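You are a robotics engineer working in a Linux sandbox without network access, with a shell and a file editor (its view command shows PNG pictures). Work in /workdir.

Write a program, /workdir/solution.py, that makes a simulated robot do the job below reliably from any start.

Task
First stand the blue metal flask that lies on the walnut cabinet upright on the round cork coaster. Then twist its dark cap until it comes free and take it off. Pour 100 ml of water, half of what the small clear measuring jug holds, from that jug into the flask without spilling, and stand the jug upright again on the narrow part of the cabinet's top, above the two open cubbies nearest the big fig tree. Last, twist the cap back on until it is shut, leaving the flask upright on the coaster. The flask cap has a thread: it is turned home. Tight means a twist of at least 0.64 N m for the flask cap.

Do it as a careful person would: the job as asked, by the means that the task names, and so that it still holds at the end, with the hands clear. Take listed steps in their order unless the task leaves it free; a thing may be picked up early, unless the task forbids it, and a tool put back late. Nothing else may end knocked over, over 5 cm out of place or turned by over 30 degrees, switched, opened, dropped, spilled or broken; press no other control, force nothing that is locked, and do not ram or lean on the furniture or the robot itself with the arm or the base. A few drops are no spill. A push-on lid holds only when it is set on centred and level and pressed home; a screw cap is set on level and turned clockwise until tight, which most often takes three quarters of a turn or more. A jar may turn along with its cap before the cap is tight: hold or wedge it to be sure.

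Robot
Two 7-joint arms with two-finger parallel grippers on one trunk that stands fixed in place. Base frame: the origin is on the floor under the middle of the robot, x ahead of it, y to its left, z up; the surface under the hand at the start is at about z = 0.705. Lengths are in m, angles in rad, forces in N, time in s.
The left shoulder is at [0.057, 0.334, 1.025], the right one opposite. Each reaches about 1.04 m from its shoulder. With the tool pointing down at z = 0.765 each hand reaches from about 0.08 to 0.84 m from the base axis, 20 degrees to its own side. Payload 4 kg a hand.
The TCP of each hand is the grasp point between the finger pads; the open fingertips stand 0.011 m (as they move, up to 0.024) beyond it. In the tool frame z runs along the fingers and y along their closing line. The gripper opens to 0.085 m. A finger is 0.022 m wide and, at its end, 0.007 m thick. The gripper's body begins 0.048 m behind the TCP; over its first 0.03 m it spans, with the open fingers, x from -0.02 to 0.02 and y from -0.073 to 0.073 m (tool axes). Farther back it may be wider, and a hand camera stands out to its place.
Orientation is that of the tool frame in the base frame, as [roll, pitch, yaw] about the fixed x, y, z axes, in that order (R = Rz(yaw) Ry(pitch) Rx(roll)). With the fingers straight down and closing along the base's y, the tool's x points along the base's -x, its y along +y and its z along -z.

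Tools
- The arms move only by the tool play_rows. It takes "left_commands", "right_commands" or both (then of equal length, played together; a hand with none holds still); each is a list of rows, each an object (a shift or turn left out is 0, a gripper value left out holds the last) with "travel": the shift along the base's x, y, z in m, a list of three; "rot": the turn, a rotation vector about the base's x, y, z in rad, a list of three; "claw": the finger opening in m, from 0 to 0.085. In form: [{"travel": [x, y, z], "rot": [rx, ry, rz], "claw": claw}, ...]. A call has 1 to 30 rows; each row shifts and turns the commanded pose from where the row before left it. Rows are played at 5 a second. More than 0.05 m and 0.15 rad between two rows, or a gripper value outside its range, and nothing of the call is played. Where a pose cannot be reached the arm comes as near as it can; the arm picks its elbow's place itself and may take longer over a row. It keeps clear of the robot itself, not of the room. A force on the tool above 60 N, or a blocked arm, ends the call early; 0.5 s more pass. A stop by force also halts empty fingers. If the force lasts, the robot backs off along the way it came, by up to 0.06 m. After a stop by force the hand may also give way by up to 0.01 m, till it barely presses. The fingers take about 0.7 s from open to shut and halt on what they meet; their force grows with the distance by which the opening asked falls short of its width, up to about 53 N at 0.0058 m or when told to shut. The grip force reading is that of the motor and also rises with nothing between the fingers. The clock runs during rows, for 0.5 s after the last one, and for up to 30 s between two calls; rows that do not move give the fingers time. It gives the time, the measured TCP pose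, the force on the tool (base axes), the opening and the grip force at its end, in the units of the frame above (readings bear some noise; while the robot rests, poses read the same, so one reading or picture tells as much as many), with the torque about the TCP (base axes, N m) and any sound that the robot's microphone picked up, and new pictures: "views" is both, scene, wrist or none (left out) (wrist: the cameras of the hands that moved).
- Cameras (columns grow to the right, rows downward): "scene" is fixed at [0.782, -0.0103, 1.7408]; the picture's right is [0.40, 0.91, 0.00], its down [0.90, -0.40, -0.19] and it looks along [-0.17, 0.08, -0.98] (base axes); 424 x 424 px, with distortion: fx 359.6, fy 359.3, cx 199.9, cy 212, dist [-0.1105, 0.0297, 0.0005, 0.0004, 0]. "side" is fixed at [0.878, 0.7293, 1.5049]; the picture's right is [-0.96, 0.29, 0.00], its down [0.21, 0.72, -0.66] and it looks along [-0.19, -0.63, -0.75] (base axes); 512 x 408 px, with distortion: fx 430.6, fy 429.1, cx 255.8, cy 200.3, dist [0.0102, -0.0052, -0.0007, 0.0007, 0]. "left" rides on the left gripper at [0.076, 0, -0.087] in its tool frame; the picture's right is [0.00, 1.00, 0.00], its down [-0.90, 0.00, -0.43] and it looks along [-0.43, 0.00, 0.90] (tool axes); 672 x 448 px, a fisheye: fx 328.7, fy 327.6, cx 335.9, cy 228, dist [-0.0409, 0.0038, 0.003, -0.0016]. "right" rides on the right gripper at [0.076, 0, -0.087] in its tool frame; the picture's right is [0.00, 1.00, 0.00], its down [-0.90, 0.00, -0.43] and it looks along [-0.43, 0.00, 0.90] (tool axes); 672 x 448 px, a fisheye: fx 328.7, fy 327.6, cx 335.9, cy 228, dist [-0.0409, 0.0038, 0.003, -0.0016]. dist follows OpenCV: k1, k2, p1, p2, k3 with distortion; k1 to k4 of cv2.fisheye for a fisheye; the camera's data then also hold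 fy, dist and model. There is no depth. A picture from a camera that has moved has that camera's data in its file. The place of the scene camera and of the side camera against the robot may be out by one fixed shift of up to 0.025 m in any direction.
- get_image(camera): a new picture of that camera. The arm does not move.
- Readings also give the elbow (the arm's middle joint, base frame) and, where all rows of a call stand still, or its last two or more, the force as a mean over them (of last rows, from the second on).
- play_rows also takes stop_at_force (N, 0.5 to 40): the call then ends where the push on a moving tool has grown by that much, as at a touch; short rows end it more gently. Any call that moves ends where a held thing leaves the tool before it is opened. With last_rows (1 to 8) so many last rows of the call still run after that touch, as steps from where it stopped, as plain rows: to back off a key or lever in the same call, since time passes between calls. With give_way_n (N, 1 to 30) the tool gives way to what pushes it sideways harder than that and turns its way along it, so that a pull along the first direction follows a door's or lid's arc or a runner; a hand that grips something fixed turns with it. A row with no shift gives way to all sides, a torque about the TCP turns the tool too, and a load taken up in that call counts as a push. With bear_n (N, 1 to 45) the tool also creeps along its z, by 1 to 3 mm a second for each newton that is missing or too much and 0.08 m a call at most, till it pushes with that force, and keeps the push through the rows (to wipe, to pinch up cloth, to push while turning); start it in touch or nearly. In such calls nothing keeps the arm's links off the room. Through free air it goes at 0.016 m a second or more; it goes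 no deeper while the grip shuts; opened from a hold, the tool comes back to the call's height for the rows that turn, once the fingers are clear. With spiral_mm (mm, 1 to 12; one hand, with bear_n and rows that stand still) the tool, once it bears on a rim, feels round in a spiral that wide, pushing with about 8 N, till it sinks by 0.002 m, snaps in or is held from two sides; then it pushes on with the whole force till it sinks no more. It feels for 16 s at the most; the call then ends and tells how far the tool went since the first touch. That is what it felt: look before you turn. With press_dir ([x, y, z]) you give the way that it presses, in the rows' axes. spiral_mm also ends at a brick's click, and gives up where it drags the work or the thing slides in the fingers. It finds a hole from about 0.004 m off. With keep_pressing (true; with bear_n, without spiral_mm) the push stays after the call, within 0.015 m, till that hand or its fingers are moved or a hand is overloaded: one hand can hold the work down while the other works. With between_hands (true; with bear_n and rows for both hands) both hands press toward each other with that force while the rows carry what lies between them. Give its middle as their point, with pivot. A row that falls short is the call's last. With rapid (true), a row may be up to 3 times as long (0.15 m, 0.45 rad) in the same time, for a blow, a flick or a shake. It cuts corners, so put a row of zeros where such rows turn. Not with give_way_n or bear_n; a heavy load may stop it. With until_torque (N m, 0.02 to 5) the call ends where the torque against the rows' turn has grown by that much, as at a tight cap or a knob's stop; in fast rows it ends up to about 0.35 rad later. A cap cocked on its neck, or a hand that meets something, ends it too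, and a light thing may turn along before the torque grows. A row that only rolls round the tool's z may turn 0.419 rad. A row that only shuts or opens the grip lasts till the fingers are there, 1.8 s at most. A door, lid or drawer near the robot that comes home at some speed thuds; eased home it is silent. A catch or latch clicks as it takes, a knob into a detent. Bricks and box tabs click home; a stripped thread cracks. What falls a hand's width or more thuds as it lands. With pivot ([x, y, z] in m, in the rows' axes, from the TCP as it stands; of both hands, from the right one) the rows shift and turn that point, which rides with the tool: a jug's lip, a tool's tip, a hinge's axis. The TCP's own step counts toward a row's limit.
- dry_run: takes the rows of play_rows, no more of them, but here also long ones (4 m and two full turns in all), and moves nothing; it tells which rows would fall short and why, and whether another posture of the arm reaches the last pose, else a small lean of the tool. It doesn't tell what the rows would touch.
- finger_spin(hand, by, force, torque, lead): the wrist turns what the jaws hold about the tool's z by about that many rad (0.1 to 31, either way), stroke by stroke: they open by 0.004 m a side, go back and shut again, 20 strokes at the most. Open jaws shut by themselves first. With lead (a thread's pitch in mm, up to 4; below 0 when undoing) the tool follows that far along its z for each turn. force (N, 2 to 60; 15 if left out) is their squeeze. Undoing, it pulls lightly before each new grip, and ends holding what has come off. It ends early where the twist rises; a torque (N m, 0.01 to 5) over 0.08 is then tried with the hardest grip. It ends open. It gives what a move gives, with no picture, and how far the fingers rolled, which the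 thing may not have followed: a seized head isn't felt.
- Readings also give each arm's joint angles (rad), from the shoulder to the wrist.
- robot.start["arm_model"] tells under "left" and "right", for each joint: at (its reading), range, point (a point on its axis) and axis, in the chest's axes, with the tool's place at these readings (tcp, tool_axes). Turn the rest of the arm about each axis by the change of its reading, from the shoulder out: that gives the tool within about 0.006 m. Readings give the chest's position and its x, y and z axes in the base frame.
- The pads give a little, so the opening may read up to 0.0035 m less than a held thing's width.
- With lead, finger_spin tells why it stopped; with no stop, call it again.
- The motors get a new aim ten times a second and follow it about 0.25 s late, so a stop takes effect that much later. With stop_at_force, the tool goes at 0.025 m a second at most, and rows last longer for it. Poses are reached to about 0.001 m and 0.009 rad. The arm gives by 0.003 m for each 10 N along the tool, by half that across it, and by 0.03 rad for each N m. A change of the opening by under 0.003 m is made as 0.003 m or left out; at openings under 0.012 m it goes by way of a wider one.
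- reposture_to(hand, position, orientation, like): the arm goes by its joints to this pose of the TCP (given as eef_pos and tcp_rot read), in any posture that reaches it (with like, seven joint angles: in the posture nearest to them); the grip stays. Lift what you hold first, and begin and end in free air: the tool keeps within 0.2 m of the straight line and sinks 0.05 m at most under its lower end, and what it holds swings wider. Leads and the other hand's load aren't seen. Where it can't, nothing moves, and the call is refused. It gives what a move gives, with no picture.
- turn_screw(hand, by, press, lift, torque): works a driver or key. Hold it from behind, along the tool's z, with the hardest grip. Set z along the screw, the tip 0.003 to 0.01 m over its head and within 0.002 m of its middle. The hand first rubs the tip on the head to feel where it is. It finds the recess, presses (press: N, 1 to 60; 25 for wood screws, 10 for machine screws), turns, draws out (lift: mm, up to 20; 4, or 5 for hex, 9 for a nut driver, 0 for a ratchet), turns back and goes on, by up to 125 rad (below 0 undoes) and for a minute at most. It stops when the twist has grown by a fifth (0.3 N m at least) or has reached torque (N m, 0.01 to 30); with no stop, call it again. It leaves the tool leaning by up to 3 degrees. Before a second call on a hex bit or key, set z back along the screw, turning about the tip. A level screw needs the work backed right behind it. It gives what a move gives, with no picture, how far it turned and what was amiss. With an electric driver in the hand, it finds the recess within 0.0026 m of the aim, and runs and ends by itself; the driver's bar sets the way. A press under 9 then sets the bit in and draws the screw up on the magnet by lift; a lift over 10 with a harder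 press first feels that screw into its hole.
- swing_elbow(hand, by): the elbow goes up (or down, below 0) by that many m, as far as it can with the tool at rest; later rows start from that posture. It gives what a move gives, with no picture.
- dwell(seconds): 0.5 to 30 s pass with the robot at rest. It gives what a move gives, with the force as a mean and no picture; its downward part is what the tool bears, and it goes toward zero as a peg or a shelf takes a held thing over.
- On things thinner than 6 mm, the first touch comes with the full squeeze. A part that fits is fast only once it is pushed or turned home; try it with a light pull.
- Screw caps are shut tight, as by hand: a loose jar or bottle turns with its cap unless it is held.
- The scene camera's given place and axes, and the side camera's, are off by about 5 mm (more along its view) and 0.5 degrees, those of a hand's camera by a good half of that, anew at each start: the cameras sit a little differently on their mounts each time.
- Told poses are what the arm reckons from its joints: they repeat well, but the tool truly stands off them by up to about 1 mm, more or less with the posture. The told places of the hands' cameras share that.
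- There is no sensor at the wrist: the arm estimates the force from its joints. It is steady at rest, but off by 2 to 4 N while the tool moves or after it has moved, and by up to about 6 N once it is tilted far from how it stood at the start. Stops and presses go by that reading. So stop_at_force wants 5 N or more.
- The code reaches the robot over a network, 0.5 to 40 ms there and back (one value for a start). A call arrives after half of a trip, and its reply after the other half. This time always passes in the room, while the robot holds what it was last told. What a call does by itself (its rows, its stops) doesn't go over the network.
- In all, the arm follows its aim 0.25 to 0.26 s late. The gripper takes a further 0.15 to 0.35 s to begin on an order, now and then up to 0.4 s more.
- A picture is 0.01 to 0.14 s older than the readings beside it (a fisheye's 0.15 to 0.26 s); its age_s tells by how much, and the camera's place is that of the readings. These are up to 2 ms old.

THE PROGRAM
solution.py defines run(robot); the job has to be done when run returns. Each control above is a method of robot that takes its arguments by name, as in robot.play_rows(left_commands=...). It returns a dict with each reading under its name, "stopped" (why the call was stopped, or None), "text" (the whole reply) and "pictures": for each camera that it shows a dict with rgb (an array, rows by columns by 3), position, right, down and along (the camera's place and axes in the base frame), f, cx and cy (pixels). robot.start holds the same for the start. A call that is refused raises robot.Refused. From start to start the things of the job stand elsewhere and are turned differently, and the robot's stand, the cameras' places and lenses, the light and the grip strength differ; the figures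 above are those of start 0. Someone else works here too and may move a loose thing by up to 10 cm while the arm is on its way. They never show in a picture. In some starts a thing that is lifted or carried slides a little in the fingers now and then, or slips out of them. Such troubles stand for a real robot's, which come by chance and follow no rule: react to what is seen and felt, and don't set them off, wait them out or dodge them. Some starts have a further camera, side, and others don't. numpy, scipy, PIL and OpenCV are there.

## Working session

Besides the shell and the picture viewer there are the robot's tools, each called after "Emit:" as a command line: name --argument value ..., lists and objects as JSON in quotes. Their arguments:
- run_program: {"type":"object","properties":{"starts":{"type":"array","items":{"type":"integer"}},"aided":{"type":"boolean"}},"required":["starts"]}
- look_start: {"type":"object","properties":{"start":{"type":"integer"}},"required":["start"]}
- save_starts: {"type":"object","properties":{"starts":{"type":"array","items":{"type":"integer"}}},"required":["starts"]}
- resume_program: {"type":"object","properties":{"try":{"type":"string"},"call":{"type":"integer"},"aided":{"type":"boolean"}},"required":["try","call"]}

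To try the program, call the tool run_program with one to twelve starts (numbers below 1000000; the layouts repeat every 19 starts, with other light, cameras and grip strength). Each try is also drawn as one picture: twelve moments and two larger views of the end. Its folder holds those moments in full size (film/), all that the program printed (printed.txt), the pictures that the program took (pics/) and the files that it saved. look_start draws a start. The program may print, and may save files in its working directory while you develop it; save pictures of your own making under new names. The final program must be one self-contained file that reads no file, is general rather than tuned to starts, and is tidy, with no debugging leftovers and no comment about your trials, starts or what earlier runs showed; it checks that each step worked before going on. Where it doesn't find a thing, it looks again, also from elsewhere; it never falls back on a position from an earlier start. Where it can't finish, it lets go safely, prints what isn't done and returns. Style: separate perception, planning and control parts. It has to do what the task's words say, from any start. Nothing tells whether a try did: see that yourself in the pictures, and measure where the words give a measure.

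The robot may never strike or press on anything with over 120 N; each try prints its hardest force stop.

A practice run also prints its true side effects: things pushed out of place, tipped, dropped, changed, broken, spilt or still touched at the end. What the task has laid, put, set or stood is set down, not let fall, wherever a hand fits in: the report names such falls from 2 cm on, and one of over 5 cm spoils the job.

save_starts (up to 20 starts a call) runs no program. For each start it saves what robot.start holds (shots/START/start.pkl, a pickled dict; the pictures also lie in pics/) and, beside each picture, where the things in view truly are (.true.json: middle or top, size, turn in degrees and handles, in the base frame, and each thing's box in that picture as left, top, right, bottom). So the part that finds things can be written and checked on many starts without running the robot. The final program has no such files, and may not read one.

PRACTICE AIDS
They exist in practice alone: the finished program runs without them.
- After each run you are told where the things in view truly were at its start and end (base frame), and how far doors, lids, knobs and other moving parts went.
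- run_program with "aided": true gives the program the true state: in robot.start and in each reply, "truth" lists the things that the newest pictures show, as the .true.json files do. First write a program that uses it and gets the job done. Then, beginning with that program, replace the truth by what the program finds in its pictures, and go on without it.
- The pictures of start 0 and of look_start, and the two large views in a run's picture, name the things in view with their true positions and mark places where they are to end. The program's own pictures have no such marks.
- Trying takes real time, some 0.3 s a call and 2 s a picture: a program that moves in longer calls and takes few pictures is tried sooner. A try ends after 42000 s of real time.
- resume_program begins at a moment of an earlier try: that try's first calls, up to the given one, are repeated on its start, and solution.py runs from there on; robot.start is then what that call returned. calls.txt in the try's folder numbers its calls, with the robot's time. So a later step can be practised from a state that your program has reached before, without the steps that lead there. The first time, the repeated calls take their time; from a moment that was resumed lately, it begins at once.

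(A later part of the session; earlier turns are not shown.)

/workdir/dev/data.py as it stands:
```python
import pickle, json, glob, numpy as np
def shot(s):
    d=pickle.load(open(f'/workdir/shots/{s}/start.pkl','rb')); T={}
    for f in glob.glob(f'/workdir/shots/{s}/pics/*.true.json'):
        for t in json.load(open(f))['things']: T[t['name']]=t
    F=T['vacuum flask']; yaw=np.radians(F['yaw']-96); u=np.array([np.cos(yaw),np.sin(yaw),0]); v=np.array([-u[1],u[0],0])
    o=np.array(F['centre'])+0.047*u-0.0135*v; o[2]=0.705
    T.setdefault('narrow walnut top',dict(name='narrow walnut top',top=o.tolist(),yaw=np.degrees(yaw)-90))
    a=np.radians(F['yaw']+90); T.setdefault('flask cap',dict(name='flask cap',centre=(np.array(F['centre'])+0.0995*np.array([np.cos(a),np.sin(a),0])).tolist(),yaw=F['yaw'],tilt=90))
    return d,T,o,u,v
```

```bash
cd /workdir && cat src/50_job.py
```

```text
# ----------------------------------------------------------------------------------------------
# The job
# ----------------------------------------------------------------------------------------------

POUR_ML, SHORT_ML, JUG_ML = 100.0, 22.0, 200.0
LEAD, THREAD = 0.004 / (2 * np.pi), rad(450)
TIGHT_NM = 1.1


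class Job(Crew):
    """The steps of the job. The worker holds the flask and pours; the twister sees to the cap."""

    STEPS, TROUBLES = 30, 8

    def __init__(self, robot):
        super().__init__(robot)
        self.worker = self.twister = None
        self.shared = self.shut = False
        self.filled, self.to_keep, self.poured, self.pourings = None, None, 0.0, 0
        self.unscrewed = 0.0

    def run(self):
        troubles, upset = 0, False
        for _ in range(self.STEPS):
            try:
                step = self.survey if self.world is None else self.recover if upset else self.next_step()
                if step is None:
                    break
                step()
                upset = False
            except Trouble as trouble:
                print(f"Trouble: {trouble}.")
                troubles, upset = troubles + 1, True
                if troubles == self.TROUBLES:
                    break

    def next_step(self):
        """What is to be done next, as things stand now."""
        self.glance()
        if not self.shared:
            return self.share_out
        if not self.on_coaster():
            return self.stand_flask
        if not self.has_water():
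            return self.open_flask if self.world.capped else self.pour
        if not self.jug_is_away():
            return self.move_jug_away
        return None if self.shut else self.shut_flask

    def on_coaster(self):
        flask = self.world.flask
        return flask is not None and not lies(flask) and span(flask[:3, 3], self.world.seat) < 0.013

    def has_water(self):
        return self.poured > POUR_ML - SHORT_ML or self.pourings > 2

    def jug_is_away(self):
        return self.world.jug is not None and self.world.cabinet.margin(self.world.jug[:3, 3], True) > JUG_RIM_R

    def undone(self):
        seen = self.world is not None and self.world.coaster is not None
        done = {"stand the flask on the coaster": seen and self.on_coaster(),
                "take off its cap": seen and (self.pourings or not self.world.capped),
                "pour 100 ml into it": abs(self.poured - POUR_ML) < SHORT_ML,
                "stand the jug on the narrow top": self.pourings and self.jug_is_away(),
                "shut the flask again": self.shut}
        return [part for part, is_done in done.items() if not is_done]

    def clear_hands(self):
        """Sets down what the hands hold and takes them away from the things."""
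        arms = sorted(self.arms.values(), key=lambda arm: arm is self.worker)
        for arm in arms:
            self.unload(arm)
        for arm in arms:
            self.stand_by(arm)

    def recover(self):
        self.clear_hands()
        for thing in ("flask", "jug"):
            self.find(thing, *self.arms.values())
        self.sees("scene", "coaster")
        if self.world.cap is None and not lies(self.world.flask) and self.unscrewed > THREAD / 2:
            self.world.capped = self.eyes.capped(self.world, HANDS)
        self.shared = False

    def wind_down(self):
        for _ in range(2):
            with contextlib.suppress(Trouble):
                if self.world is not None and self.world.coaster is not None:
                    self.clear_hands()
                break
        if self.undone():
            print(f"Not done: {'; '.join(self.undone())}.")

    # Survey, and who does what

    def survey(self):
        cabinet = self.eyes.cabinet()
        if cabinet is None:
            for arm in self.arms.values():
                arm.move([shifted(arm.aim, (-0.05, 0.0, 0.04))], FREE)
            raise Trouble("the cabinet is not to be seen")
        self.world = World(cabinet)
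        try:
            for thing in [thing for thing in ("coaster", "flask", "jug") if not self.sees("scene", thing)]:
                self.search(thing)
            jug = self.world.jug[:3, 3]
            for arm in self.nearest(jug):
                if self.look_at(arm, jug + 0.08 * UP, (0.30, 0.38), (65, 55, 45)):
                    self.find("jug", arm)
                    self.sees(arm.hand, "coaster")
                    break
        except Trouble:
            self.world = None
            raise

    def twist_plans(self, world, worker, elsewhere=True):
        """Ways for one hand to hold the flask, on the coaster if possible, each with the other hand's strokes."""
        holding, chain = Planner(worker.chain, world), self.partner(worker).chain
        stations = [None]
        if elsewhere:
            spots = holding.free_spots("flask", 0.07)
            awkward = np.maximum(*(np.abs(span(spots, c.shoulder) - 0.7) for c in (worker.chain, chain)))
            stations += list(spots[np.argsort(awkward)[:8]])
        for station in stations:
            plans = []
            for hold in best_routes(worker.chain, holding.holds(station), near=worker.q, enough=5):
                bodies = arm_bodies(worker.chain, hold.postures[-1], hold.grip.width)
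                twists = Planner(chain, world.but(flask=hold.goal), bodies).twists(CAP_GRIPS)
                twist = best(best_routes(chain, twists, enough=4))
                if twist:
                    hold.score += twist.score
                    plans.append(hold)
            if plans:
                return ranked(plans)
        return []

    def share_out(self):
        """Picks the worker, and moves the jug first if it is in the way or out of the worker's reach."""
        stood = self.world.but(flask=standing(self.world.seat), capped=True, cap=None)
        arms = sorted(self.nearest((self.world.seat + self.world.jug[:3, 3]) / 2), key=lambda arm: arm is not self.worker)
        for elsewhere, worker in itertools.product((False, True), arms):
            self.worker, self.twister, self.shared = worker, self.partner(worker), True
            pourer = Planner(worker.chain, stood.but(capped=False))
            if self.twist_plans(stood, worker, elsewhere):
                if self.has_water() or best(pourer.pours(), 1) or best(pourer.stagings(pourer), 1):
                    return
            for arm in [] if self.has_water() else arms:
                for move in itertools.islice(Planner(arm.chain, self.world).stagings(pourer), 3):
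                    if self.twist_plans(stood.but(jug=move.goal), worker, elsewhere):
                        return self.stage_jug(arm, pourer)
        self.shared = False
        raise Trouble("the things are out of reach")

    def stage_jug(self, arm, pourer):
        """Stands the jug where the worker can take it by the handle and pour."""
        route = self.take(arm, "jug", lambda: ranked(self.planner(arm).stagings(pourer), 3))
        self.carry(arm, [route.goal], "a better place for the jug")
        self.find("jug", arm)

    # The flask

    def stand_flask(self):
        plans = {arm: best(Planner(arm.chain, self.world).flask_moves()) for arm in self.arms.values()}
        able = [arm for arm in plans if plans[arm]]
        if not able:
            raise Trouble("the flask is out of reach")
        arm = max(able, key=lambda arm: plans[arm].score + 0.5 * (arm is self.twister))
        self.stand_by(self.partner(arm))
        self.take(arm, "flask", lambda: ranked(self.planner(arm).flask_moves()))
        if lies(arm.held):
            route = self.onward(arm, self.planner(arm).stand_ups(arm.grip, arm.held), "the coaster")
            arm.move([key for leg in route.legs[:2] for key in leg.keys[1:]], LOADED)
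            self.track(arm)
        self.onto_coaster(arm)

    def onto_coaster(self, arm):
        self.glance()
        self.sees(self.partner(arm).hand, "coaster")
        self.carry(arm, [self.world.seat], "the coaster")
        self.find("flask", arm)
        self.sees(arm.hand, "coaster")

    def hold_flask(self):
        """The worker grips the flask, and takes it to where the twister can work if that is not the coaster."""
        worker = self.worker
        self.stand_by(self.twister)
        route = self.take(worker, "flask", lambda: self.twist_plans(self.world, worker))
        if len(route.legs) > 1:
            self.carry(worker, [route.goal], "a place that both hands reach", leave=False)
        self.world.flask = settled("flask", worker.held, self.world)

    def leave_flask(self):
        """The twister makes way, and the worker lets go of the flask on the coaster."""
        self.stand_by(self.twister)
        if span(self.world.flask[:3, 3], self.world.seat) > COASTER_R:
            self.world.flask = None
            self.onto_coaster(self.worker)
        else:
            self.worker.let_go()
            self.find("flask", self.worker)

    # The cap

    def twist_routes(self, grips):
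        return best_routes(self.twister.chain, self.planner(self.twister).twists(grips), near=self.twister.q)

    def reach_cap_on_flask(self):
        """Brings the twister's fingers about the cap; gives the flask's foot and the yaws of the strokes."""
        twister = self.twister
        route = self.travel_to(twister, self.twist_routes(CAP_GRIPS), "the cap")
        twister.claw(FULL_OPEN)
        self.sees(twister.hand, "flask")
        foot = self.world.flask[:3, 3]
        twister.enter(route.grip, cap_seat(standing(foot + self.cap_rise(), route.yaws[0])) @ route.grip.tool)
        return foot, route.yaws

    def cap_rise(self):
        return LEAD * np.clip(self.unscrewed, 0, THREAD) * UP

    def grip_cap(self):
        if not self.twister.close():
            raise Trouble("the cap is not on the flask")

    def cap_is_loose(self):
        """Pulls the cap a little, and sees whether the flask in the other hand comes along."""
        twister, rest, apart = self.twister, self.twister.aim, self.twister.pose[2, 3] - self.worker.pose[2, 3]
        twister.go([shifted(rest, 0.008 * UP)], CREEP)
        if twister.pose[2, 3] - self.worker.pose[2, 3] - apart > 0.0058:
            return True
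        twister.go([rest], CREEP)
        return False

    def unscrew(self, foot, yaws):
        """Turns the cap, stroke by stroke, until it comes free, and stands it on the top."""
        twister, (low, high) = self.twister, yaws
        for _ in range(int(3 * THREAD / (high - low))):
            self.grip_cap()
            twister.swing(foot + self.cap_rise(), (low, high), LEAD * (high - low), 0.13)
            self.unscrewed += high - low
            if self.unscrewed > 0.6 * THREAD and self.cap_is_loose():
                break
            twister.release()
            twister.swing(foot + self.cap_rise(), (high, low), 0.0, 0.14)
        else:
            raise Trouble("the cap does not come off")
        self.world.capped, self.unscrewed, twister.taken_from = False, THREAD, None
        self.take_cap_away(foot, (high, low))

    def take_cap_away(self, foot, yaws):
        twister = self.twister
        twister.move([cap_seat(standing(foot + 0.05 * UP, yaws[0])) @ twister.grip.tool], NEAR)
        twister.swing(foot + 0.05 * UP, yaws, 0.0, 0.14)
        twister.move([shifted(twister.aim, -0.10 * level(yaws[1]))], LOADED)
        routes = best_routes(twister.chain, self.planner(twister).cap_puts(twister.grip), near=twister.q)
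        self.set_down(twister, self.travel_to(twister, routes, "a place for the cap").goal)
        twister.let_go()
        self.find("cap", twister)

    def open_flask(self):
        self.hold_flask()
        self.unscrew(*self.reach_cap_on_flask())
        self.leave_flask()

    def fetch_cap(self):
        """Takes the cap from the top to beside the flask's neck; gives the yaws of the strokes."""
        twister = self.twister
        grips = [route.grip for route in self.twist_routes(CAP_GRIPS)]
        grips = sorted(set(grips), key=grips.index)
        self.take(twister, "cap", lambda: best_routes(twister.chain, self.planner(twister).cap_takes(grips), near=twister.q))
        twister.move([shifted(twister.aim, 0.1 * UP)], LEVEL)
        return self.travel_to(twister, [route.reversed() for route in self.twist_routes([twister.grip])], "the flask").yaws

    def set_cap_on(self, foot, yaws):
        """Lowers the cap over the neck, feeling for it if it meets the rim; tells whether it sits on the thread."""
        twister, (low, high) = self.twister, yaws

        def over(height, yaw):
            return cap_seat(standing(foot + height * UP, yaw)) @ twister.grip.tool

        def sits():
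            return twister.held[2, 3] < cap_seat(standing(foot + self.cap_rise()))[2, 3] + 0.007
        twister.move([over(0.05, low)], LEVEL)
        twister.swing(foot + 0.05 * UP, (low, high), 0.0, 0.14)
        self.track(twister)
        if differs(twister.grip.tool, twister.grip.unslid.tool, 0.005, 0.1):
            return False
        twister.move([over(0.03, high)], NEAR)
        twister.lower(over(LEAD * THREAD - 0.003, high), 8)
        if not sits():
            twister.feel_for_hole()
        return sits()

    def screw(self, foot, yaws):
        """Turns the cap, which the twister holds at the end of a stroke, until two strokes in a row stop."""
        twister, (low, high), stops = self.twister, yaws, 0
        while stops < 2:
            if self.unscrewed < -2 * THREAD:
                raise Trouble("the cap does not get tight")
            limit = TIGHT_NM if self.unscrewed > -0.3 * THREAD else 0.75 * TIGHT_NM
            start = foot + self.cap_rise() - 0.001 * UP
            drop = LEAD * np.clip(self.unscrewed, 0, high - low)
            stopped = twister.swing(start, (high, low), -drop, 0.08, until_torque=limit)
            yaw = high - wrap(high - bearing(twister.held[:3, 0]))
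            self.unscrewed -= high - yaw
            stops = (stops + 1 if high - yaw < rad(25) else 1) if stopped else 0
            twister.release()
            twister.swing(foot + self.cap_rise(), (yaw, high if stops < 2 else low), 0.0, 0.14)
            if stops < 2:
                self.grip_cap()

    def shut_flask(self):
        twister = self.twister
        if not self.world.capped:
            self.find("cap")
        self.hold_flask()
        if self.world.capped:
            foot, yaws = self.reach_cap_on_flask()
            twister.swing(foot + self.cap_rise(), yaws, 0.0, 0.14)
            self.grip_cap()
        for attempt in itertools.count():
            if self.world.capped:
                self.screw(foot, yaws)
                if self.unscrewed < 0.5 * THREAD:
                    break
                print("The cap got stiff too soon and is taken off again.")
                self.unscrew(foot, yaws)
            if attempt == 4:
                raise Trouble("the cap does not go on")
            yaws = self.fetch_cap()
            self.sees(twister.hand, "flask")
            foot = self.world.flask[:3, 3]
            self.world.capped = self.set_cap_on(foot, yaws)
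            if not self.world.capped:
                self.take_cap_away(foot, yaws[::-1])
        self.shut = True
        twister.let_go()
        self.leave_flask()

    # The water

    def pour(self):
        worker, twister = self.worker, self.twister
        if not best(self.planner(worker).pours(), 1):
            return self.stage_jug(worker, self.planner(worker))
        self.take(worker, "jug", lambda: ranked(self.planner(worker).pours(), 24), self.gauge)
        worker.move([shifted(worker.aim, 0.03 * UP - 0.005 * self.world.cabinet.back)], NEAR)
        self.track(worker)
        route = self.onward(worker, self.planner(worker).tilts(worker.grip, worker.held), "pour")
        swept = arm_bodies(worker.chain, route.postures[::3], FULL_OPEN, worker.grip)
        target = apply(self.world.flask, MOUTH_H * UP) - 0.03 * level(route.azimuth)
        self.look_at(twister, target, (0.28, 0.34, 0.42, 0.52), (50, 40, 60, 30), rad(35), swept)
        self.watch_flask()
        worker.move(route.legs[0].keys[1:], LEVEL)
        self.tip(route.azimuth)
        self.put_jug_away(worker)

    def watch_flask(self):
        before = self.world.flask
        if not self.sees(self.twister.hand, "flask"):
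            self.sees("scene", "flask")
        if differs(before, self.world.flask, 0.012, 0.5):
            raise Trouble("the flask is no longer where it was")

    def tip(self, azimuth):
        """Tips the jug till it keeps no more than it is to keep, waits for the stream to end, and rights it."""
        worker = self.worker

        def keys(*tilts):
            return [pouring_pose(self.world.flask, azimuth, tilt) @ worker.grip.tool for tilt in tilts]
        steepest = brentq(lambda tilt: volume_kept(tilt) - self.to_keep, POUR_READY, rad(89))
        brim = min(brentq(lambda tilt: volume_kept(tilt) - self.filled + self.poured, rad(40), rad(89)), steepest) - rad(4)
        self.track(worker)
        worker.move(keys(0, rad(20), rad(40), POUR_READY), LEVEL)
        try:
            self.watch_flask()
            self.track(worker)
            worker.move(keys(POUR_READY), NEAR)
            self.pourings += 1
            rows = paced([worker.aim, *keys(brim)], LEVEL) + paced(keys(brim, steepest), POURING)
            if worker.play(rows):
                raise Trouble("the jug met something while it poured")
            worker.move(keys(steepest), POURING)
            worker.wait(2.5)
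            self.poured = self.filled - self.to_keep
            self.eyes.water = brentq(lambda height: volume_to(height) - self.to_keep, 0, JUG_H)
        finally:
            if worker.grip:
                worker.go(keys(POUR_READY, rad(40), rad(20), 0), LEVEL)

    def gauge(self, arm):
        """Reads the water level in the standing jug; the first reading tells how full it was."""
        seen = self.eyes.gauge(self.world, arm.hand)
        if self.filled is None:
            self.filled = JUG_ML
            self.to_keep = self.filled - POUR_ML

    def put_jug_away(self, arm):
        def leaves_room(route):
            return self.twist_plans(self.world.but(jug=route.goal, capped=True, cap=None), self.worker, False)
        self.track(arm)
        self.carry(arm, self.planner(arm).jug_spots(), "the narrow top", enough=20, suits=leaves_room)
        self.find("jug", arm)
        self.gauge(arm)

    def move_jug_away(self):
        for arm in self.nearest(self.world.jug[:3, 3]):
            if best(self.planner(arm).jug_moves(), 1):
                self.take(arm, "jug", lambda: ranked(self.planner(arm).jug_moves(), 4))
                return self.put_jug_away(arm)
        raise Trouble("the jug is out of reach")


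def run(robot):
    job = Job(robot)
    try:
        job.run()
    finally:
        job.wind_down()
```

```bash
cd /workdir && cat src/25_eyes.py dev/aided.py
```

```text
# ----------------------------------------------------------------------------------------------
# Perception: finding and following the things
# ----------------------------------------------------------------------------------------------

FIXED = 1e-6


def lying(middle, yaw):
    """A flask on its side with its cap toward this bearing."""
    axis = level(yaw)
    return pose(middle - FLASK_H / 2 * axis, np.column_stack([-UP, np.cross(UP, axis), axis]))


def resting(foot, world):
    """An upright flask here, on the coaster or beside it."""
    raised = world.coaster is not None and span(foot, world.seat) < COASTER_R
    return at_height(pose(foot), TOP_Z + raised * COASTER_H)


def settled(thing, place, world):
    """A measured pose, brought to rest on the top."""
    if lies(place):
        return lying(at_height(place @ pose(FLASK_H / 2 * UP), TOP_Z + FLASK_R)[:3, 3], bearing(place[:3, 2]))
    if thing == "flask":
        return resting(apply(place, 0.1 * UP), world)
    return at_height(standing(place[:3, 3], (thing == "jug") * bearing(place[:3, 0])), TOP_Z + (thing == "coaster") * COASTER_H)


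def rivals(thing, place):
    """Poses in which a thing shows nearly the same outline."""
    if thing == "jug":
        return [standing(place[:3, 3], yaw) for yaw in around(18)]
    return [lying(apply(place, (FLASK_H / 2 + 0.009) * UP), bearing(-place[:3, 2]))] if lies(place) else []


def rough_cabinet(view):
    """The pose of the top whose outline best matches the wood-coloured part of the view."""
    step, half = 0.01, 110
    middle = view.place[:3, 3] + view.place[:3, 2] * (TOP_Z - view.place[2, 3]) / view.place[2, 2]
    points = middle + step * np.stack(np.meshgrid(np.arange(-half, half + 1), np.arange(-half, half + 1), 0), -1)[:, :, 0]
    wood = (view.shows(points) * (2 * is_warm(view.colours(view.project(points))) - 1)).astype(np.float32)
    back, left = np.meshgrid(np.arange(-0.45, 0.27, step), np.arange(-0.54, 0.41, step))
    flat = Cabinet(np.zeros(3), level(0))
    inside = flat.margin(flat.point(back, left))
    template = (np.sign(inside) * (np.abs(inside) < 0.08)).astype(np.float32)
    matches = []
    for yaw in range(0, 360, 3):
        turned = cv2.warpAffine(wood, cv2.getRotationMatrix2D((half, half), yaw, 1), wood.shape)
        _, score, _, (column, row) = cv2.minMaxLoc(cv2.matchTemplate(turned, template, cv2.TM_CCORR))
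        shift = ((column - half) * step - back[0, 0], (row - half) * step - left[0, 0], 0)
        matches.append((score, standing(middle, rad(yaw)) @ pose(shift)))
    return max(matches, key=lambda match: match[0])[1]


class Eyes:
    """Calibrates the cameras, and finds the cabinet and the things in their pictures."""

    STEP, FAINT, ENOUGH, SURE = 0.01, 0.33, 0.46, 0.62

    def __init__(self, robot, arms):
        self.robot, self.arms, self.water = robot, arms, 0.03
        self.pictures, self.taken_at = dict(robot.start["pictures"]), 0
        scene = self.pictures["scene"]
        self.scene = pose(scene["position"], Rotation.from_matrix(np.array([scene[k] for k in ("right", "down", "along")]).T).as_matrix())
        self.mounts = {hand: self.aligned(View(self.pictures[hand], CAMERA_MOUNT), finger_edges, np.eye(4), (0.002, 0.002, 0.0035), 0.004)
                       for hand in HANDS}

    @staticmethod
    def aligned(view, shape, place, shifts, turns):
        """The camera's true pose, from a shape whose place is known."""
        fit = Fit([view], lambda values: (shape, nudged(place, values, view.place)), (*shifts, turns, turns, turns))
        return place @ inverse(fit.pose) @ view.place if fit.score > 0.3 else view.place

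    def calls(self):
        return sum(arm.calls for arm in self.arms.values())

    def views(self, cameras, world=None, thing=None):
        """Views for finding this thing; the pictures serve until an arm is told anything."""
        if self.taken_at != self.calls():
            self.arms[HANDS[0]].wait(0.5)
            self.pictures, self.taken_at = {}, self.calls()
        for camera in cameras:
            if camera not in self.pictures:
                self.pictures[camera] = self.robot.get_image(camera=camera)["pictures"][camera]
        opaque = {arm: arm.grip for arm in self.arms.values() if arm.grip and arm.grip.thing not in (thing, "jug")}
        blocks = [arm_bodies(arm.chain, arm.q, arm.opening, opaque.get(arm)) for arm in self.arms.values()]
        blocks += [moved_balls(getattr(world, name), SHAPES[name]) for name in ("flask", "cap")
                   if world and name != thing and getattr(world, name) is not None]
        places = {"scene": self.scene, **{hand: arm.pose @ self.mounts[hand] for hand, arm in self.arms.items()}}
        close = [hand for hand, arm in self.arms.items() if arm.grip and arm.grip.thing == thing != "jug"]
        return [View(self.pictures[c], places[c], np.concatenate(blocks), 3 if c in close else 1) for c in cameras]

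    def cabinet(self):
        """Finds the top, and with it corrects the place of the scene camera."""
        scene, *hands = self.views(["scene", *HANDS])
        place = rough_cabinet(scene)
        fit = Fit([scene], lambda values: (cabinet_edges, nudged(place, values)), (0.015, 0.015, 0.015, FIXED, FIXED, 0.03))
        if fit.score < self.FAINT:
            return None
        place = at_height(fit.pose, TOP_Z)
        place = Fit(hands, lambda values: (cabinet_edges, nudged(place, values)), (0.015, 0.015, FIXED, FIXED, FIXED, 0.012)).pose
        self.scene = self.aligned(scene, cabinet_edges, place, (0.015, 0.015, 0.015), 0.006)
        return Cabinet(place[:3, 3], place[:3, 0])

    @staticmethod
    def shape(thing, world, water, poses):
        return {"coaster": coaster_edges, "cap": cap_edges,
                "flask": lambda eyes: flask_edges(eyes, world.capped, poses[:, 2, 2].min() < 0.7),
                "jug": lambda eyes: jug_edges(eyes, water, poses[:, 2, :3])}[thing]

    def fit(self, thing, world, views, place, spreads, centre=None):
        """The thing's pose near this place; for the jug, a seventh value moves the water in it."""
        def model(values):
            poses = nudged(place, values, centre)
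            return self.shape(thing, world, self.water + values[:, 6], poses), poses
        return Fit(views, model, (*spreads, 0.007 if thing == "jug" else FIXED))

    def fit_on_top(self, thing, world, views, place):
        middle = apply(place, (0, 0, FLASK_H / 2)) if lies(place) else place[:3, 3]
        yaw = 0.15 if thing == "jug" or lies(place) else FIXED
        return self.fit(thing, world, views, place, (0.007, 0.007, 0.0008, 0.002, 0.002, yaw), pose(middle))

    def hypotheses(self, thing, world, views, near):
        """Places on the top, anywhere or near a pose, at which the pictures show the thing's colour."""
        spots = world.cabinet.spots(0.03, step=self.STEP)
        if near is not None:
            spots = spots[span(spots, near[:3, 3]) < (0.25 if thing == "flask" else 0.14)]
        x, y, radius, _ = world.cabinet.clutter.T
        spots = spots[(np.hypot(spots[:, :1] - x, spots[:, 1:2] - y) > radius).all(1)]

        def coloured(test, *points):
            votes = [np.where(view.shows(p), 2 * test(view.colours(view.project(p))) - 1, 0) for view in views for p in points]
            return np.sum(votes, 0) > 0.5 * np.sum(np.abs(votes), 0)
        if thing != "flask":
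            test, height = {"coaster": (is_cork, COASTER_H), "cap": (is_dark, CAP_H), "jug": (is_pale, self.water)}[thing]
            probes = (spots + offset for offset in ring(0.02, height, around(5)))
            return [pose(spot + (thing == "coaster") * COASTER_H * UP) for spot in spots[coloured(test, *probes)]]
        places = [resting(spot, world) for spot in spots[coloured(is_blue, *(spots + z * UP for z in (0.08, 0.11, 0.14, 0.16)))]]
        middles = spots + FLASK_R * UP
        middles = middles[coloured(is_blue, middles)]
        for yaw in around(36):
            probes = (middles + offset * level(yaw) for offset in (-0.08, -0.05, 0.03, 0.06, 0.09))
            places += [lying(middle, yaw) for middle in middles[coloured(is_blue, *probes)]]
        return places

    def likeliest(self, thing, world, views, places, step):
        """The few of these places, which lie about a step apart, at which the pictures look most like the thing."""
        places, chosen = np.array(places), []
        total, count = np.zeros((2, len(places)))
        for view, first in itertools.product(views, range(0, len(places), 200)):
            part = places[first:first + 200]
            outline = Outline(view, self.shape(thing, world, np.full(len(part), self.water), part), part)
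            width = 0.7 * step * view.focal[0] / np.median(np.linalg.norm(part[:, :3, 3] - view.place[:3, 3], axis=1))
            total[first:first + 200] += (np.tanh(outline.responses(np.zeros(1), max(width, 1.5))[..., 0]) * outline.shown).sum(1)
            count[first:first + 200] += outline.shown.sum(1)
        for place in places[np.argsort(-total / (count + 20))]:
            if all(differs(place, earlier, 2.5 * step, 40 * step) for earlier in chosen):
                chosen.append(place)
            if len(chosen) == 6:
                break
        return chosen

    def locate(self, thing, world, camera, anywhere=False):
        """Where a thing stands or lies on the top, or None if this camera does not show it well enough."""
        views, known = self.views([camera], world, thing), getattr(world, thing)

        def merit(fit):
            unmoved = known is not None and not differs(fit.pose, known, 0.015, 0.2)
            return (fit.score + 0.1 * unmoved) * (fit.count >= 35)

        def best_fit(fits, places):
            return max([*fits, *(self.fit_on_top(thing, world, views, place) for place in places)], key=merit, default=None)
        fit = best_fit([], [] if known is None else [known])
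        if not fit or merit(fit) < self.SURE:
            places = self.hypotheses(thing, world, views, None if anywhere else known)
            fit = best_fit([fit] if fit else [], self.likeliest(thing, world, views, places, self.STEP))
            fit = fit and best_fit([fit], rivals(thing, fit.pose))
        self.last = fit
        if not fit or merit(fit) < self.ENOUGH:
            return None
        return settled(thing, self.fit_on_top(thing, world, views, settled(thing, fit.pose, world)).pose, world)

    def distance(self, camera, place):
        eye = self.scene if camera == "scene" else self.arms[camera].pose @ self.mounts[camera]
        return gap(eye, place)[0]

    def capped(self, world, cameras):
        """Whether the standing flask looks more as if its cap were on it than off."""
        def evidence(capped):
            views = (self.views([camera], world, "flask") for camera in cameras)
            return sum(self.fit_on_top("flask", world.but(capped=capped), view, world.flask).evidence for view in views)
        return evidence(True) > evidence(False)

    def gauge(self, world, camera):
        """The water (ml) in the standing jug, or None if its level does not show."""
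        fit = self.fit_on_top("jug", world, self.views([camera], world, "jug"), world.jug)
        if fit.score < self.FAINT or fit.errors[6] > 0.0015:
            return None
        self.water += fit.values[6]
        return volume_to(self.water)

    def track(self, thing, world, arm, cameras):
        """The pose of a held thing, which may have slid along the finger pads, or None.

        The cap is seen from above and shows little of its tilt, so it is taken to slide without turning.
        """
        views, swing = self.views(cameras, world, thing), 0.005 if thing == "cap" else 0.05
        closing = arm.pose[:3, 1]
        across = unit(np.cross(closing, arm.held[:3, 2]))
        pads = pose(arm.pose[:3, 3], np.column_stack([across, closing, np.cross(across, closing)]))
        steps = itertools.product(range(-4, 5), range(-6, 7), range(-8, 9))
        slides = np.array([(0.005 * x, 0, 0.005 * z, 0, swing * a, 0) for x, z, a in steps])
        places = [arm.held, *self.likeliest(thing, world, views, nudged(arm.held, slides, pads), 0.005)]
        spreads = (0.004, 0.001, 0.004, 0.003, swing, 0.03 if thing == "jug" else FIXED)
        fits = [self.fit(thing, world, views, place, spreads, pads) for place in places]
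        self.last = fit = max(fits, key=lambda fit: fit.evidence + 4 * (fit is fits[0]))
        return fit.pose if fit.score > self.FAINT else None
# ---- development only: truth in place of perception, and a log of views ----
import pickle, time as _time
DEV_LOG=[]
NAMES=dict(jug='measuring jug',cap='flask cap',flask='vacuum flask'); CENTRES=dict(jug=(-0.0145,0,0.0725),cap=(0,0,0.0205),flask=(0,0,0.1015))
class Spy:
    def __init__(s, robot):
        s.r=robot; s.start=robot.start; s.Refused=robot.Refused; s.truth={}; s.t=0; s.n=0; s.note(robot.start); s.prev={}; s.arms={}
    def note(s, rep):
        if isinstance(rep.get('truth'),list):
            for t in rep['truth']: s.truth[t['name']]=t
        s.t=rep.get('time_s',s.t)
    def __getattr__(s, name):
        f=getattr(s.r,name)
        def call(**kw):
            try: rep=f(**kw)
            except s.Refused as e: print('  REFUSED',name,e); raise
            s.note(rep); s.n+=1
            if 'spiral_mm' in kw or 'sound' in rep.get('text','').lower(): print('  TEXT',[l for l in rep.get('text','').splitlines() if not l.startswith(('left_','right_','chest','time_s'))])
            if name!='get_image' and kw.get('seconds')!=0.5:
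                h=kw.get('hand') or ('left' if 'left_commands' in kw else 'right')
                rows=kw.get(h+'_commands',[])
                ch=''
                for k,t in s.truth.items():
                    if 'centre' in t:
                        v=(tuple(t['centre']),t.get('yaw',0),t.get('tilt',0))
                        if s.prev.get(k)!=v: ch+=' %s%s y%.0f t%d'%(k.split()[-1],t['centre'],v[1],v[2])
                        s.prev[k]=v
                Tt=pose(rep[h+'_eef_pos'],Rotation.from_euler('xyz',rep[h+'_tcp_rot']).as_matrix()); a=s.arms.get(h)
                if a and a.grip and NAMES[a.grip.thing] in s.truth:
                    t=s.truth[dict(jug='measuring jug',cap='flask cap',flask='vacuum flask')[a.grip.thing]]
                    E=Tt@inverse(a.grip.tool); c=apply(E,dict(jug=(-0.0145,0,0.0725),cap=(0,0,0.0205),flask=(0,0,0.1015))[a.grip.thing])
                    ch=' HELD %s d%s dt%d'%(a.grip.thing,np.round(1000*(np.array(t['centre'])-c)@Tt[:3,:3]).astype(int).tolist(),t['tilt']-np.degrees(lean(E)))+(' dy%d'%np.degrees(wrap(rad(t['yaw'])-bearing(-E[:3,0]))) if a.grip.thing=='jug' else '')+' |'+ch
                if 'until_torque' in kw: ch=' oM%s'%rep[other(h)+'_moment']+ch
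                if a and rows: ch=' lag%s'%np.round(1000*(Tt[:3,3]-a.aim[:3,3]-sum(np.array(r.get('travel',[0,0,0.])) for r in rows))).astype(int).tolist()+ch
                print('  #%d t%.1f %s %s n%d %s o%.4f F%s M%s%s%s q%s |%s'%(s.n,s.t,name[:4],h[0],len(rows),rep[h+'_eef_pos'],rep[h+'_opening'],rep[h+'_force'],rep[h+'_moment'],' STOP '+str(rep['stopped'])[:110] if rep['stopped'] else '',''.join(' SOUND '+str(rep[k]) for k in rep if 'sound' in k),np.round(rep[h+'_joint angles'],2).tolist(),ch))
            return rep
        return call
def true_pose(T, thing, world=None):
    if thing!='cap' and NAMES.get(thing,thing) not in T: return None
    if thing=='coaster': return pose([*T['coaster']['centre'][:2],TOP_Z+COASTER_H])
    if thing=='jug':
        t=T['measuring jug']; y=rad(t['yaw']+180); return standing(np.array([*t['centre'][:2],t['foot_top_z'][0] if t['foot_top_z'][0]>0.708 else TOP_Z])+0.0145*level(y),y)
    if thing=='cap' and 'flask cap' not in T: return None
    if thing=='cap': return standing([*T['flask cap']['centre'][:2],TOP_Z])
    F=T['vacuum flask']; c=np.array(F['centre'])
    if F['tilt']>45:
        a=level(rad(F['yaw']+90)); return pose(c-0.1015*a,np.column_stack([-UP,np.cross(a,-UP),a]))
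    z=c[2]-0.1015
    return standing([c[0],c[1],TOP_Z+COASTER_H if abs(z-0.711)<0.0025 else TOP_Z if abs(z-TOP_Z)<0.0025 else z])
class Eyes(Eyes):
    """the real eyes, with a log"""
    def __init__(s, robot, arms): super().__init__(robot,arms); robot.arms=arms; s.logged=-1; s.log('start',None,None)
    def log(s, tag, world, hand):
        k=len(DEV_LOG); DEV_LOG.append(tag)
        new={c:dict(p,rgb=cv2.imencode('.png',p['rgb'])[1]) for c,p in s.pictures.items() if c!='side'}
        with open('look%03d.pkl'%k,'wb') as f:
            pickle.dump(dict(tag=tag,hand=hand,truth=dict(s.robot.truth),t=s.robot.t,pics={c:p for c,p in new.items() if hand in (None,c,'both')},water=s.water,scene=s.scene,mounts=s.mounts,
                world=world and dict(world.__dict__,cabinet=(world.cabinet.origin,world.cabinet.back)),start=None if k else {a:b for a,b in s.robot.start.items() if a!='pictures'},
                arms={h:dict(pose=a.pose,q=a.q,opening=a.opening,grip=a.grip and (a.grip.thing,a.grip.tool)) for h,a in s.arms.items()}),f)
        return k
    def locate(s, thing, world, camera, anywhere=False):
        t0=_time.time(); r=super().locate(thing,world,camera,anywhere); f=s.last; known=getattr(world,thing); out=''
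        def d(A,B): return '%s a%.0f'%(np.round(1000*(apply(A,0.1*UP*lies(A))-apply(B,0.1*UP*lies(B)))).astype(int).tolist(),np.degrees(gap(A,B)[1]))
        if r is not None:
            out+=' d%.2f at %s'%(s.distance(camera,r),r[:3,3].round(3).tolist())
            if known is not None: out+=' moved '+d(r,known)
            if s.robot.truth and true_pose(s.robot.truth,thing) is not None: out+=' ERR '+d(r,true_pose(s.robot.truth,thing))
        print('  look%d locate %s %s %s %s%s (%.1fs)'%(s.log('locate '+thing,world,camera),thing,camera,'NONE' if r is None else 'ok','%.2f n%d'%(f.score,f.count) if f else '-',out,_time.time()-t0))
        return r
    def track(s, thing, world, arm, cameras):
        t0=_time.time(); r=super().track(thing,world,arm,cameras); f=s.last; out=' slide %s a%.1f'%(np.round(1000*(apply(f.pose,arm.grip.tool[:3,3])-arm.pose[:3,3])@arm.pose[:3,:3]).astype(int).tolist(),np.degrees(gap(f.pose,arm.held)[1]))
        t=s.robot.truth.get(NAMES[thing])
        if t: out+=' ERR %s dt%.1f'%(np.round(1000*(apply(f.pose,CENTRES[thing])-t['centre'])@arm.pose[:3,:3]).astype(int).tolist(),np.degrees(lean(f.pose))-t['tilt'])+(' dy%.0f'%np.degrees(wrap(bearing(-f.pose[:3,0])-rad(t['yaw']))) if thing=='jug' else '')
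        print('  look%d track %s %s %s %.2f n%d lean %.1f%s (%.1fs)'%(s.log('track '+thing,world,'both' if len(cameras)>1 else arm.hand),thing,arm.hand,'NONE' if r is None else 'ok',f.score,f.count,np.degrees(lean(f.pose)),out,_time.time()-t0))
        return r
    def gauge(s, world, camera):
        r=super().gauge(world,camera); print('  look%d gauge'%s.log('gauge',world,camera),camera,r,'level %.1f'%(1e3*s.water)); return r
    def capped(s, world, cameras):
        r=super().capped(world,cameras); print('  look%d capped'%s.log('capped',world,'both'),r); return r
class Job(Job):
    def next_step(s):
        t0=_time.time(); r=super().next_step(); print('STEP',r and r.__name__,'worker',s.worker and s.worker.hand,'t%.0f'%s.eyes.robot.t); return r
_run=run
def run(robot):
    t0=_time.time()
    try: _run(Spy(robot))
    finally: print('real %.0f s'%(_time.time()-t0))
```

```bash
cd /workdir && cat dev/mock.py dev/mocks.sh dev/ed.py dev/pl.py
```

```text
"""kinematic stand-in for the robot, to try the job's logic offline"""
import sys,io,contextlib,time,traceback; sys.path.insert(0,'/workdir/dev')
from data import shot
import glob
for f in sorted(glob.glob('/workdir/src/[0-9]*.py'))+['/workdir/dev/aided.py']: exec(compile(open(f).read(),f,'exec'))
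class Eyes:
    def __init__(s,robot,arms): s.robot,s.arms,s.m=robot,arms,robot.r; robot.arms=arms; s.water=0.03
    def cabinet(s): return s.m.cab
    def locate(s,thing,world,camera,anywhere=False): return s.m.C if thing=='coaster' else settled(thing,s.m.P[thing],world)
    def distance(s,camera,place): return 0.3
    def track(s,thing,world,arm,cameras): return None
    def gauge(s,world,camera): return volume_to(s.water)
    def capped(s,world,cameras): return not differs(s.m.P['cap'],cap_seat(s.m.P['flask']),0.015,9)

class Refused(Exception): pass
import os; FAULT=int(os.environ.get('FAULT',0))
class Mock:
    Refused=Refused
    def __init__(s,k,rnd=None):
        d,T,o,u,v=shot(k); s.T=T; s.ch={h:Chain(d,h) for h in HANDS}; s.t=0
        s.q={h:np.array(d[h+'_joint angles']) for h in HANDS}; s.aim={h:s.fk(h) for h in HANDS}; s.op={h:0.085 for h in HANDS}; s.held={h:None for h in HANDS}
        s.P={'flask':true_pose(T,'flask'),'jug':true_pose(T,'jug')}; s.C=true_pose(T,'coaster'); s.screw=0.0; s.cab=Cabinet(o,u); s.fault=FAULT; s.n=0; s.rnd=np.random.default_rng(k+1000*FAULT)
        if rnd is not None:
            cab=Cabinet(o,u)
            while True:
                C=cab.point(rnd.uniform(-0.137,0.11),rnd.uniform(-0.3,-0.1)); J=cab.point(rnd.uniform(-0.12,0.12),rnd.uniform(-0.34,-0.18)); y=rnd.uniform(-np.pi,np.pi)
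                H=J-0.1*level(y)
                if np.linalg.norm(C-J)>0.14 and np.linalg.norm(C-H)>0.075 and (H-o)@u<0.18 and (J+0.071*level(y)-o)@u<0.19: break
            s.C=pose(C+COASTER_H*UP); s.P['jug']=standing(J,y)
        s.P['cap']=cap_seat(s.P['flask']); s.start=dict(d,**s.reply()); s.start['pictures']={c:None for c in d['pictures']}
    def fk(s,h): return s.ch[h].forward(s.q[h][None])[0][0]
    def reply(s,stopped=None):
        r=dict(stopped=stopped,time_s=s.t,pictures={})
        for h in HANDS:
            T=s.fk(h); r.update({h+'_eef_pos':T[:3,3].round(4).tolist(),h+'_tcp_rot':Rotation.from_matrix(T[:3,:3]).as_euler('xyz').tolist(),h+'_joint angles':s.q[h].tolist(),h+'_opening':s.op[h],h+'_moment':[0,0,0],
               h+'_force':[0,0,-8 if s.held[h] and s.held[h][0]=='cap' and s.screw<rad(450) and (T@s.held[h][1])[2,3]-s.P['cap'][2,3]>0.004 else 0]})
        F,J=s.P['flask'],s.P['jug']; jc=apply(J,(-0.0145,0,0.0725))
        r['truth']=[dict(name='vacuum flask',centre=apply(F,(0,0,0.1015)).round(4).tolist(),yaw=np.degrees(bearing(F[:3,2]))-90,tilt=np.degrees(lean(F))),dict(name='flask cap',centre=apply(s.P['cap'],(0,0,0.02)).round(4).tolist(),yaw=0,tilt=0),
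            dict(name='coaster',centre=s.C[:3,3].tolist(),yaw=0,tilt=0),dict(name='measuring jug',centre=jc.round(4).tolist(),yaw=np.degrees(bearing(-J[:3,0])),tilt=np.degrees(lean(J)),foot_top_z=[J[2,3],0]),s.T['narrow walnut top']]
        return r
    def carry(s,h):
        if s.held[h]:
            n,G=s.held[h]; new=s.fk(h)@G
            if n=='cap' and (np.linalg.norm(new[:3,3]-cap_seat(s.P['flask'])[:3,3])<0.009 or s.screw<rad(450)):
                d=wrap(bearing(new[:3,0])-bearing(s.P['cap'][:3,0])); s.screw=min(s.screw+d,rad(460))
                if s.screw<rad(450): new=pose(cap_seat(s.P['flask'])[:3,3]+LEAD*s.screw*UP,new[:3,:3])
            if n=='flask' and s.screw<rad(450): s.P['cap']=new@inverse(s.P['flask'])@s.P['cap']
            s.P[n]=new
    def play_rows(s,left_commands=None,right_commands=None,until_torque=None,**kw):
        h='left' if left_commands else 'right'; rows=left_commands or right_commands; assert len(rows)<=30
        for r in rows:
            tr,ro=np.array(r.get('travel',[0,0,0.])),np.array(r.get('rot',[0,0,0.])); assert np.linalg.norm(tr)<=0.05 and np.linalg.norm(ro)<=0.15,r
            s.aim[h]=pose(s.aim[h][:3,3]+tr,turn(*ro)@s.aim[h][:3,:3]); goal=s.aim[h]
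            if s.held[h] and s.held[h][0]=='cap' and s.screw<rad(450): goal=shifted(goal,-max((goal@s.held[h][1])[2,3]-s.P['cap'][2,3]-0.002,0)*UP)
            s.q[h]=s.ch[h].solve(s.q[h][None],goal,4)[0][0]; s.t+=0.2; s.carry(h)
            if until_torque and s.screw<0: s.aim[h]=s.fk(h); s.screw=0.0; return s.reply('torque')
            if s.fault and 'claw' not in r and not until_torque and s.rnd.random()<0.002:
                s.aim[h]=s.fk(h); kind=s.rnd.integers(3); print('FAULT',kind,s.held[h] and s.held[h][0])
                if kind==0: return s.reply('stopped: blocked')
                if kind==1 and s.held[h] and s.held[h][0]!='jug' and (s.held[h][0]=='flask' and s.screw<1 and lies(s.P['flask']) or s.held[h][0]=='cap' and s.screw>rad(449) and span(s.P['cap'][:3,3],s.P['flask'][:3,3])>0.08 and s.cab.margin(s.P['cap'][:3,3])>0.05):
                    n=s.held[h][0]; s.held[h]=None; s.op[h]=0.0; s.P[n]=settled(n,s.P[n],World(s.cab))
                    if n=='flask': s.P['cap']=cap_seat(s.P[n])
                    return s.reply('lost')
            if 'claw' in r:
                s.t+=1; s.op[h]=r['claw']; T=s.fk(h); p=T[:3,3]
                if r['claw']>0: s.held[h]=None; continue
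                c,f,j=(apply(inverse(s.P[n]),p) for n in ('cap','flask','jug'))
                n,w=('cap',0.065) if np.hypot(*c[:2])<0.02 and 0<c[2]<0.04 else ('flask',0.065) if np.hypot(*f[:2])<0.02 and 0<f[2]<0.18 else ('jug',0.0072) if abs(np.hypot(*j[:2])-0.057)<0.008 else ('jug',0.01 if abs(T[:3,1]@s.P['jug'][:3,0])>0.7 else 0.021) if abs(j[0]+0.095)<0.012 and abs(j[1])<0.012 else (None,0)
                s.op[h]=w; s.held[h]=n and (n,inverse(T)@s.P[n])
        s.t+=0.5; return s.reply()
    def reposture_to(s,hand,position,orientation,like):
        T=pose(position,Rotation.from_euler('xyz',orientation).as_matrix()); q,miss,_=s.ch[hand].solve(np.array([like]),T,6); assert miss[0]<2e-3
        s.q[hand]=q[0]; s.aim[hand]=T; s.t+=4; s.carry(hand); return s.reply()
    def dwell(s,seconds): s.t+=seconds; return s.reply()
    def get_image(s,camera): return s.reply()
if __name__=='__main__':
    import signal
    def late(*a): Job.wind_down2,Job.wind_down=Job.wind_down,lambda s:setattr(Job,'wind_down',Job.wind_down2); raise KeyboardInterrupt
    signal.signal(signal.SIGALRM,late)
    for a in sys.argv[1:]:
        if a=='-v': continue
        k=int(a); m=Mock(k%19,np.random.default_rng(k) if k>=19 else None); out=io.StringIO(); t0=time.time()
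        signal.alarm(int(os.environ.get('LIMIT',100)))
        with contextlib.redirect_stdout(out):
            try: run(m)
            except KeyboardInterrupt: print('TIMEOUT',traceback.format_exc(-30)[:0])
            except Exception: print(traceback.format_exc())
        L=out.getvalue().splitlines()
        if '-v' in sys.argv: print('\n'.join(l[:170] for l in L))
        print(k,'sim %.0f real %.0f repo %d'%(m.t,time.time()-t0,sum(' repo ' in l for l in L)),''.join(l.split()[1][:3]+l.split()[3][0]+' ' for l in L if l.startswith('STEP')),[l for l in L if not l.startswith(('  #','real','  look','STEP','  TEXT'))],flush=True)
#!/bin/bash
# mocks.sh from to
export OMP_NUM_THREADS=1 OPENBLAS_NUM_THREADS=1; cd /workdir
python3 dev/mock.py $(seq $1 2 $2) > /tmp/s1.txt 2>&1 &
python3 dev/mock.py $(seq $(($1+1)) 2 $2) > /tmp/s2.txt 2>&1; wait
cat /tmp/s1.txt /tmp/s2.txt | sort -n | cut -c1-${3:-330}
def sub(f,a,b,n=1):
    s=open('/workdir/'+f).read(); assert a in s,(f,a); open('/workdir/'+f,'w').write(s.replace(a,b) if n==0 else s.replace(a,b,n))
J,M,C,PL,G,V,PE,EY='src/50_job.py','src/35_moves.py','src/40_control.py','src/30_plan.py','src/10_geometry.py','src/20_views.py','src/22_shapes.py','src/25_eyes.py'
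CR='src/45_crew.py'
"""loads the program's parts for offline work"""
import sys,glob,os; sys.path.insert(0,'/workdir/dev')
for f in sorted(glob.glob('/workdir/src/[0-9]*.py')): exec(compile(open(f).read(),f,'exec'))
from starts import tool,shots
from data import shot
from looks import load,all_looks
from sheet import sheet
import time,pickle
np.set_printoptions(precision=4,suppress=True,linewidth=220)
def told(p): return pose(p['position'],Rotation.from_matrix(np.array([p['right'],p['down'],p['along']]).T).as_matrix())
def unproject(v,uv):
    uv=np.asarray(uv,float); xy=(uv-v.centre)/v.focal; rd=np.linalg.norm(xy,axis=-1); th=rd.copy()
    for _ in range(15): th=rd/np.polyval([*v.dist[::-1],1],th**2)
    return np.concatenate([xy*(np.sin(th)/rd)[...,None],np.cos(th)[...,None]],-1)@v.place[:3,:3].T
def draw(view,shape,T,k=1,box=None,img=None,col=(255,255,0),ticks=False):
    o=Outline(view,shape,T[None]); 
    im=cv2.resize(np.clip(view.rgb,0,255).astype(np.uint8),None,fx=k,fy=k,interpolation=cv2.INTER_CUBIC) if img is None else img
    r=np.tanh(o.responses(np.array([-.5,0,.5]),1.5)[0].max(-1))
    for p,n,s,q in zip(o.pixels[0],o.normals[0],o.shown[0],r):
        if not np.isfinite(p).all(): continue
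        c=tuple(int(x) for x in np.rint((p+.5)*k-.5))
        cv2.circle(im,c,0 if k<2 else 1,(col if q>0.5 else (255,0,0)) if s else (0,0,255),-1)
        if ticks: cv2.line(im,c,tuple(int(x) for x in c+n*5),(255,0,255))
    if box:
        P=o.pixels[0]*k; c=(P.min(0)+P.max(0))/2; x0,y0=np.clip(c-np.array(box)/2,0,np.maximum(np.array(im.shape[1::-1])-box,0)).astype(int); im=im[y0:y0+box[1],x0:x0+box[0]]
    return im
MOUNT=pose(CAMERA_AT,np.column_stack([[0,1,0],np.cross(CAMERA_ALONG,[0,1,0]),CAMERA_ALONG]))
import functools
def mount_of(p):
    f=Fit([View(p,MOUNT)],lambda x:(finger_edges,nudged(np.eye(4),x,MOUNT)),[.002,.002,.0035]+[.004]*3)
    return inverse(f.pose)@MOUNT
@functools.cache
def mounts(run):
    d=load(run+'/look000.pkl'); return {h:mount_of(d['pics'][h]) for h in HANDS}
def hview(f,h,d=None):
    d=d or load(f); return View(d['pics'][h],d['arms'][h]['pose']@mounts(os.path.dirname(f))[h])
_src=open('/workdir/dev/aided.py').read(); exec(_src[_src.index('def true_pose'):_src.index('class Eyes')])
def ortho(v,T,ex,ey,o,w,h,res,gain=2.2,step=0.01):
    a=np.arange(w[0],w[1],res); b=np.arange(h[1],h[0],-res)
    P=np.asarray(o,float)+a[None,:,None]*np.asarray(ex)+b[:,None,None]*np.asarray(ey)
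    im=np.clip(v.colours(v.project(P@T[:3,:3].T+T[:3,3]))*gain,0,255).astype(np.uint8).copy()
    for x in np.arange(np.ceil(w[0]/step)*step,w[1],step):
        i=int(round((x-w[0])/res))
        if round(x*1000)%20==0: cv2.putText(im,'%d'%round(x*1000),(i-10,im.shape[0]-4),0,0.35,(255,255,0))
        for y in np.arange(np.ceil(h[0]/step)*step,h[1],step):
            j=int(round((h[1]-y)/res)); cv2.circle(im,(i,j),0,(255,255,0),-1)
            if x<w[0]+step: cv2.putText(im,'%d'%round(y*1000),(2,j+3),0,0.35,(255,255,0))
    return im
```

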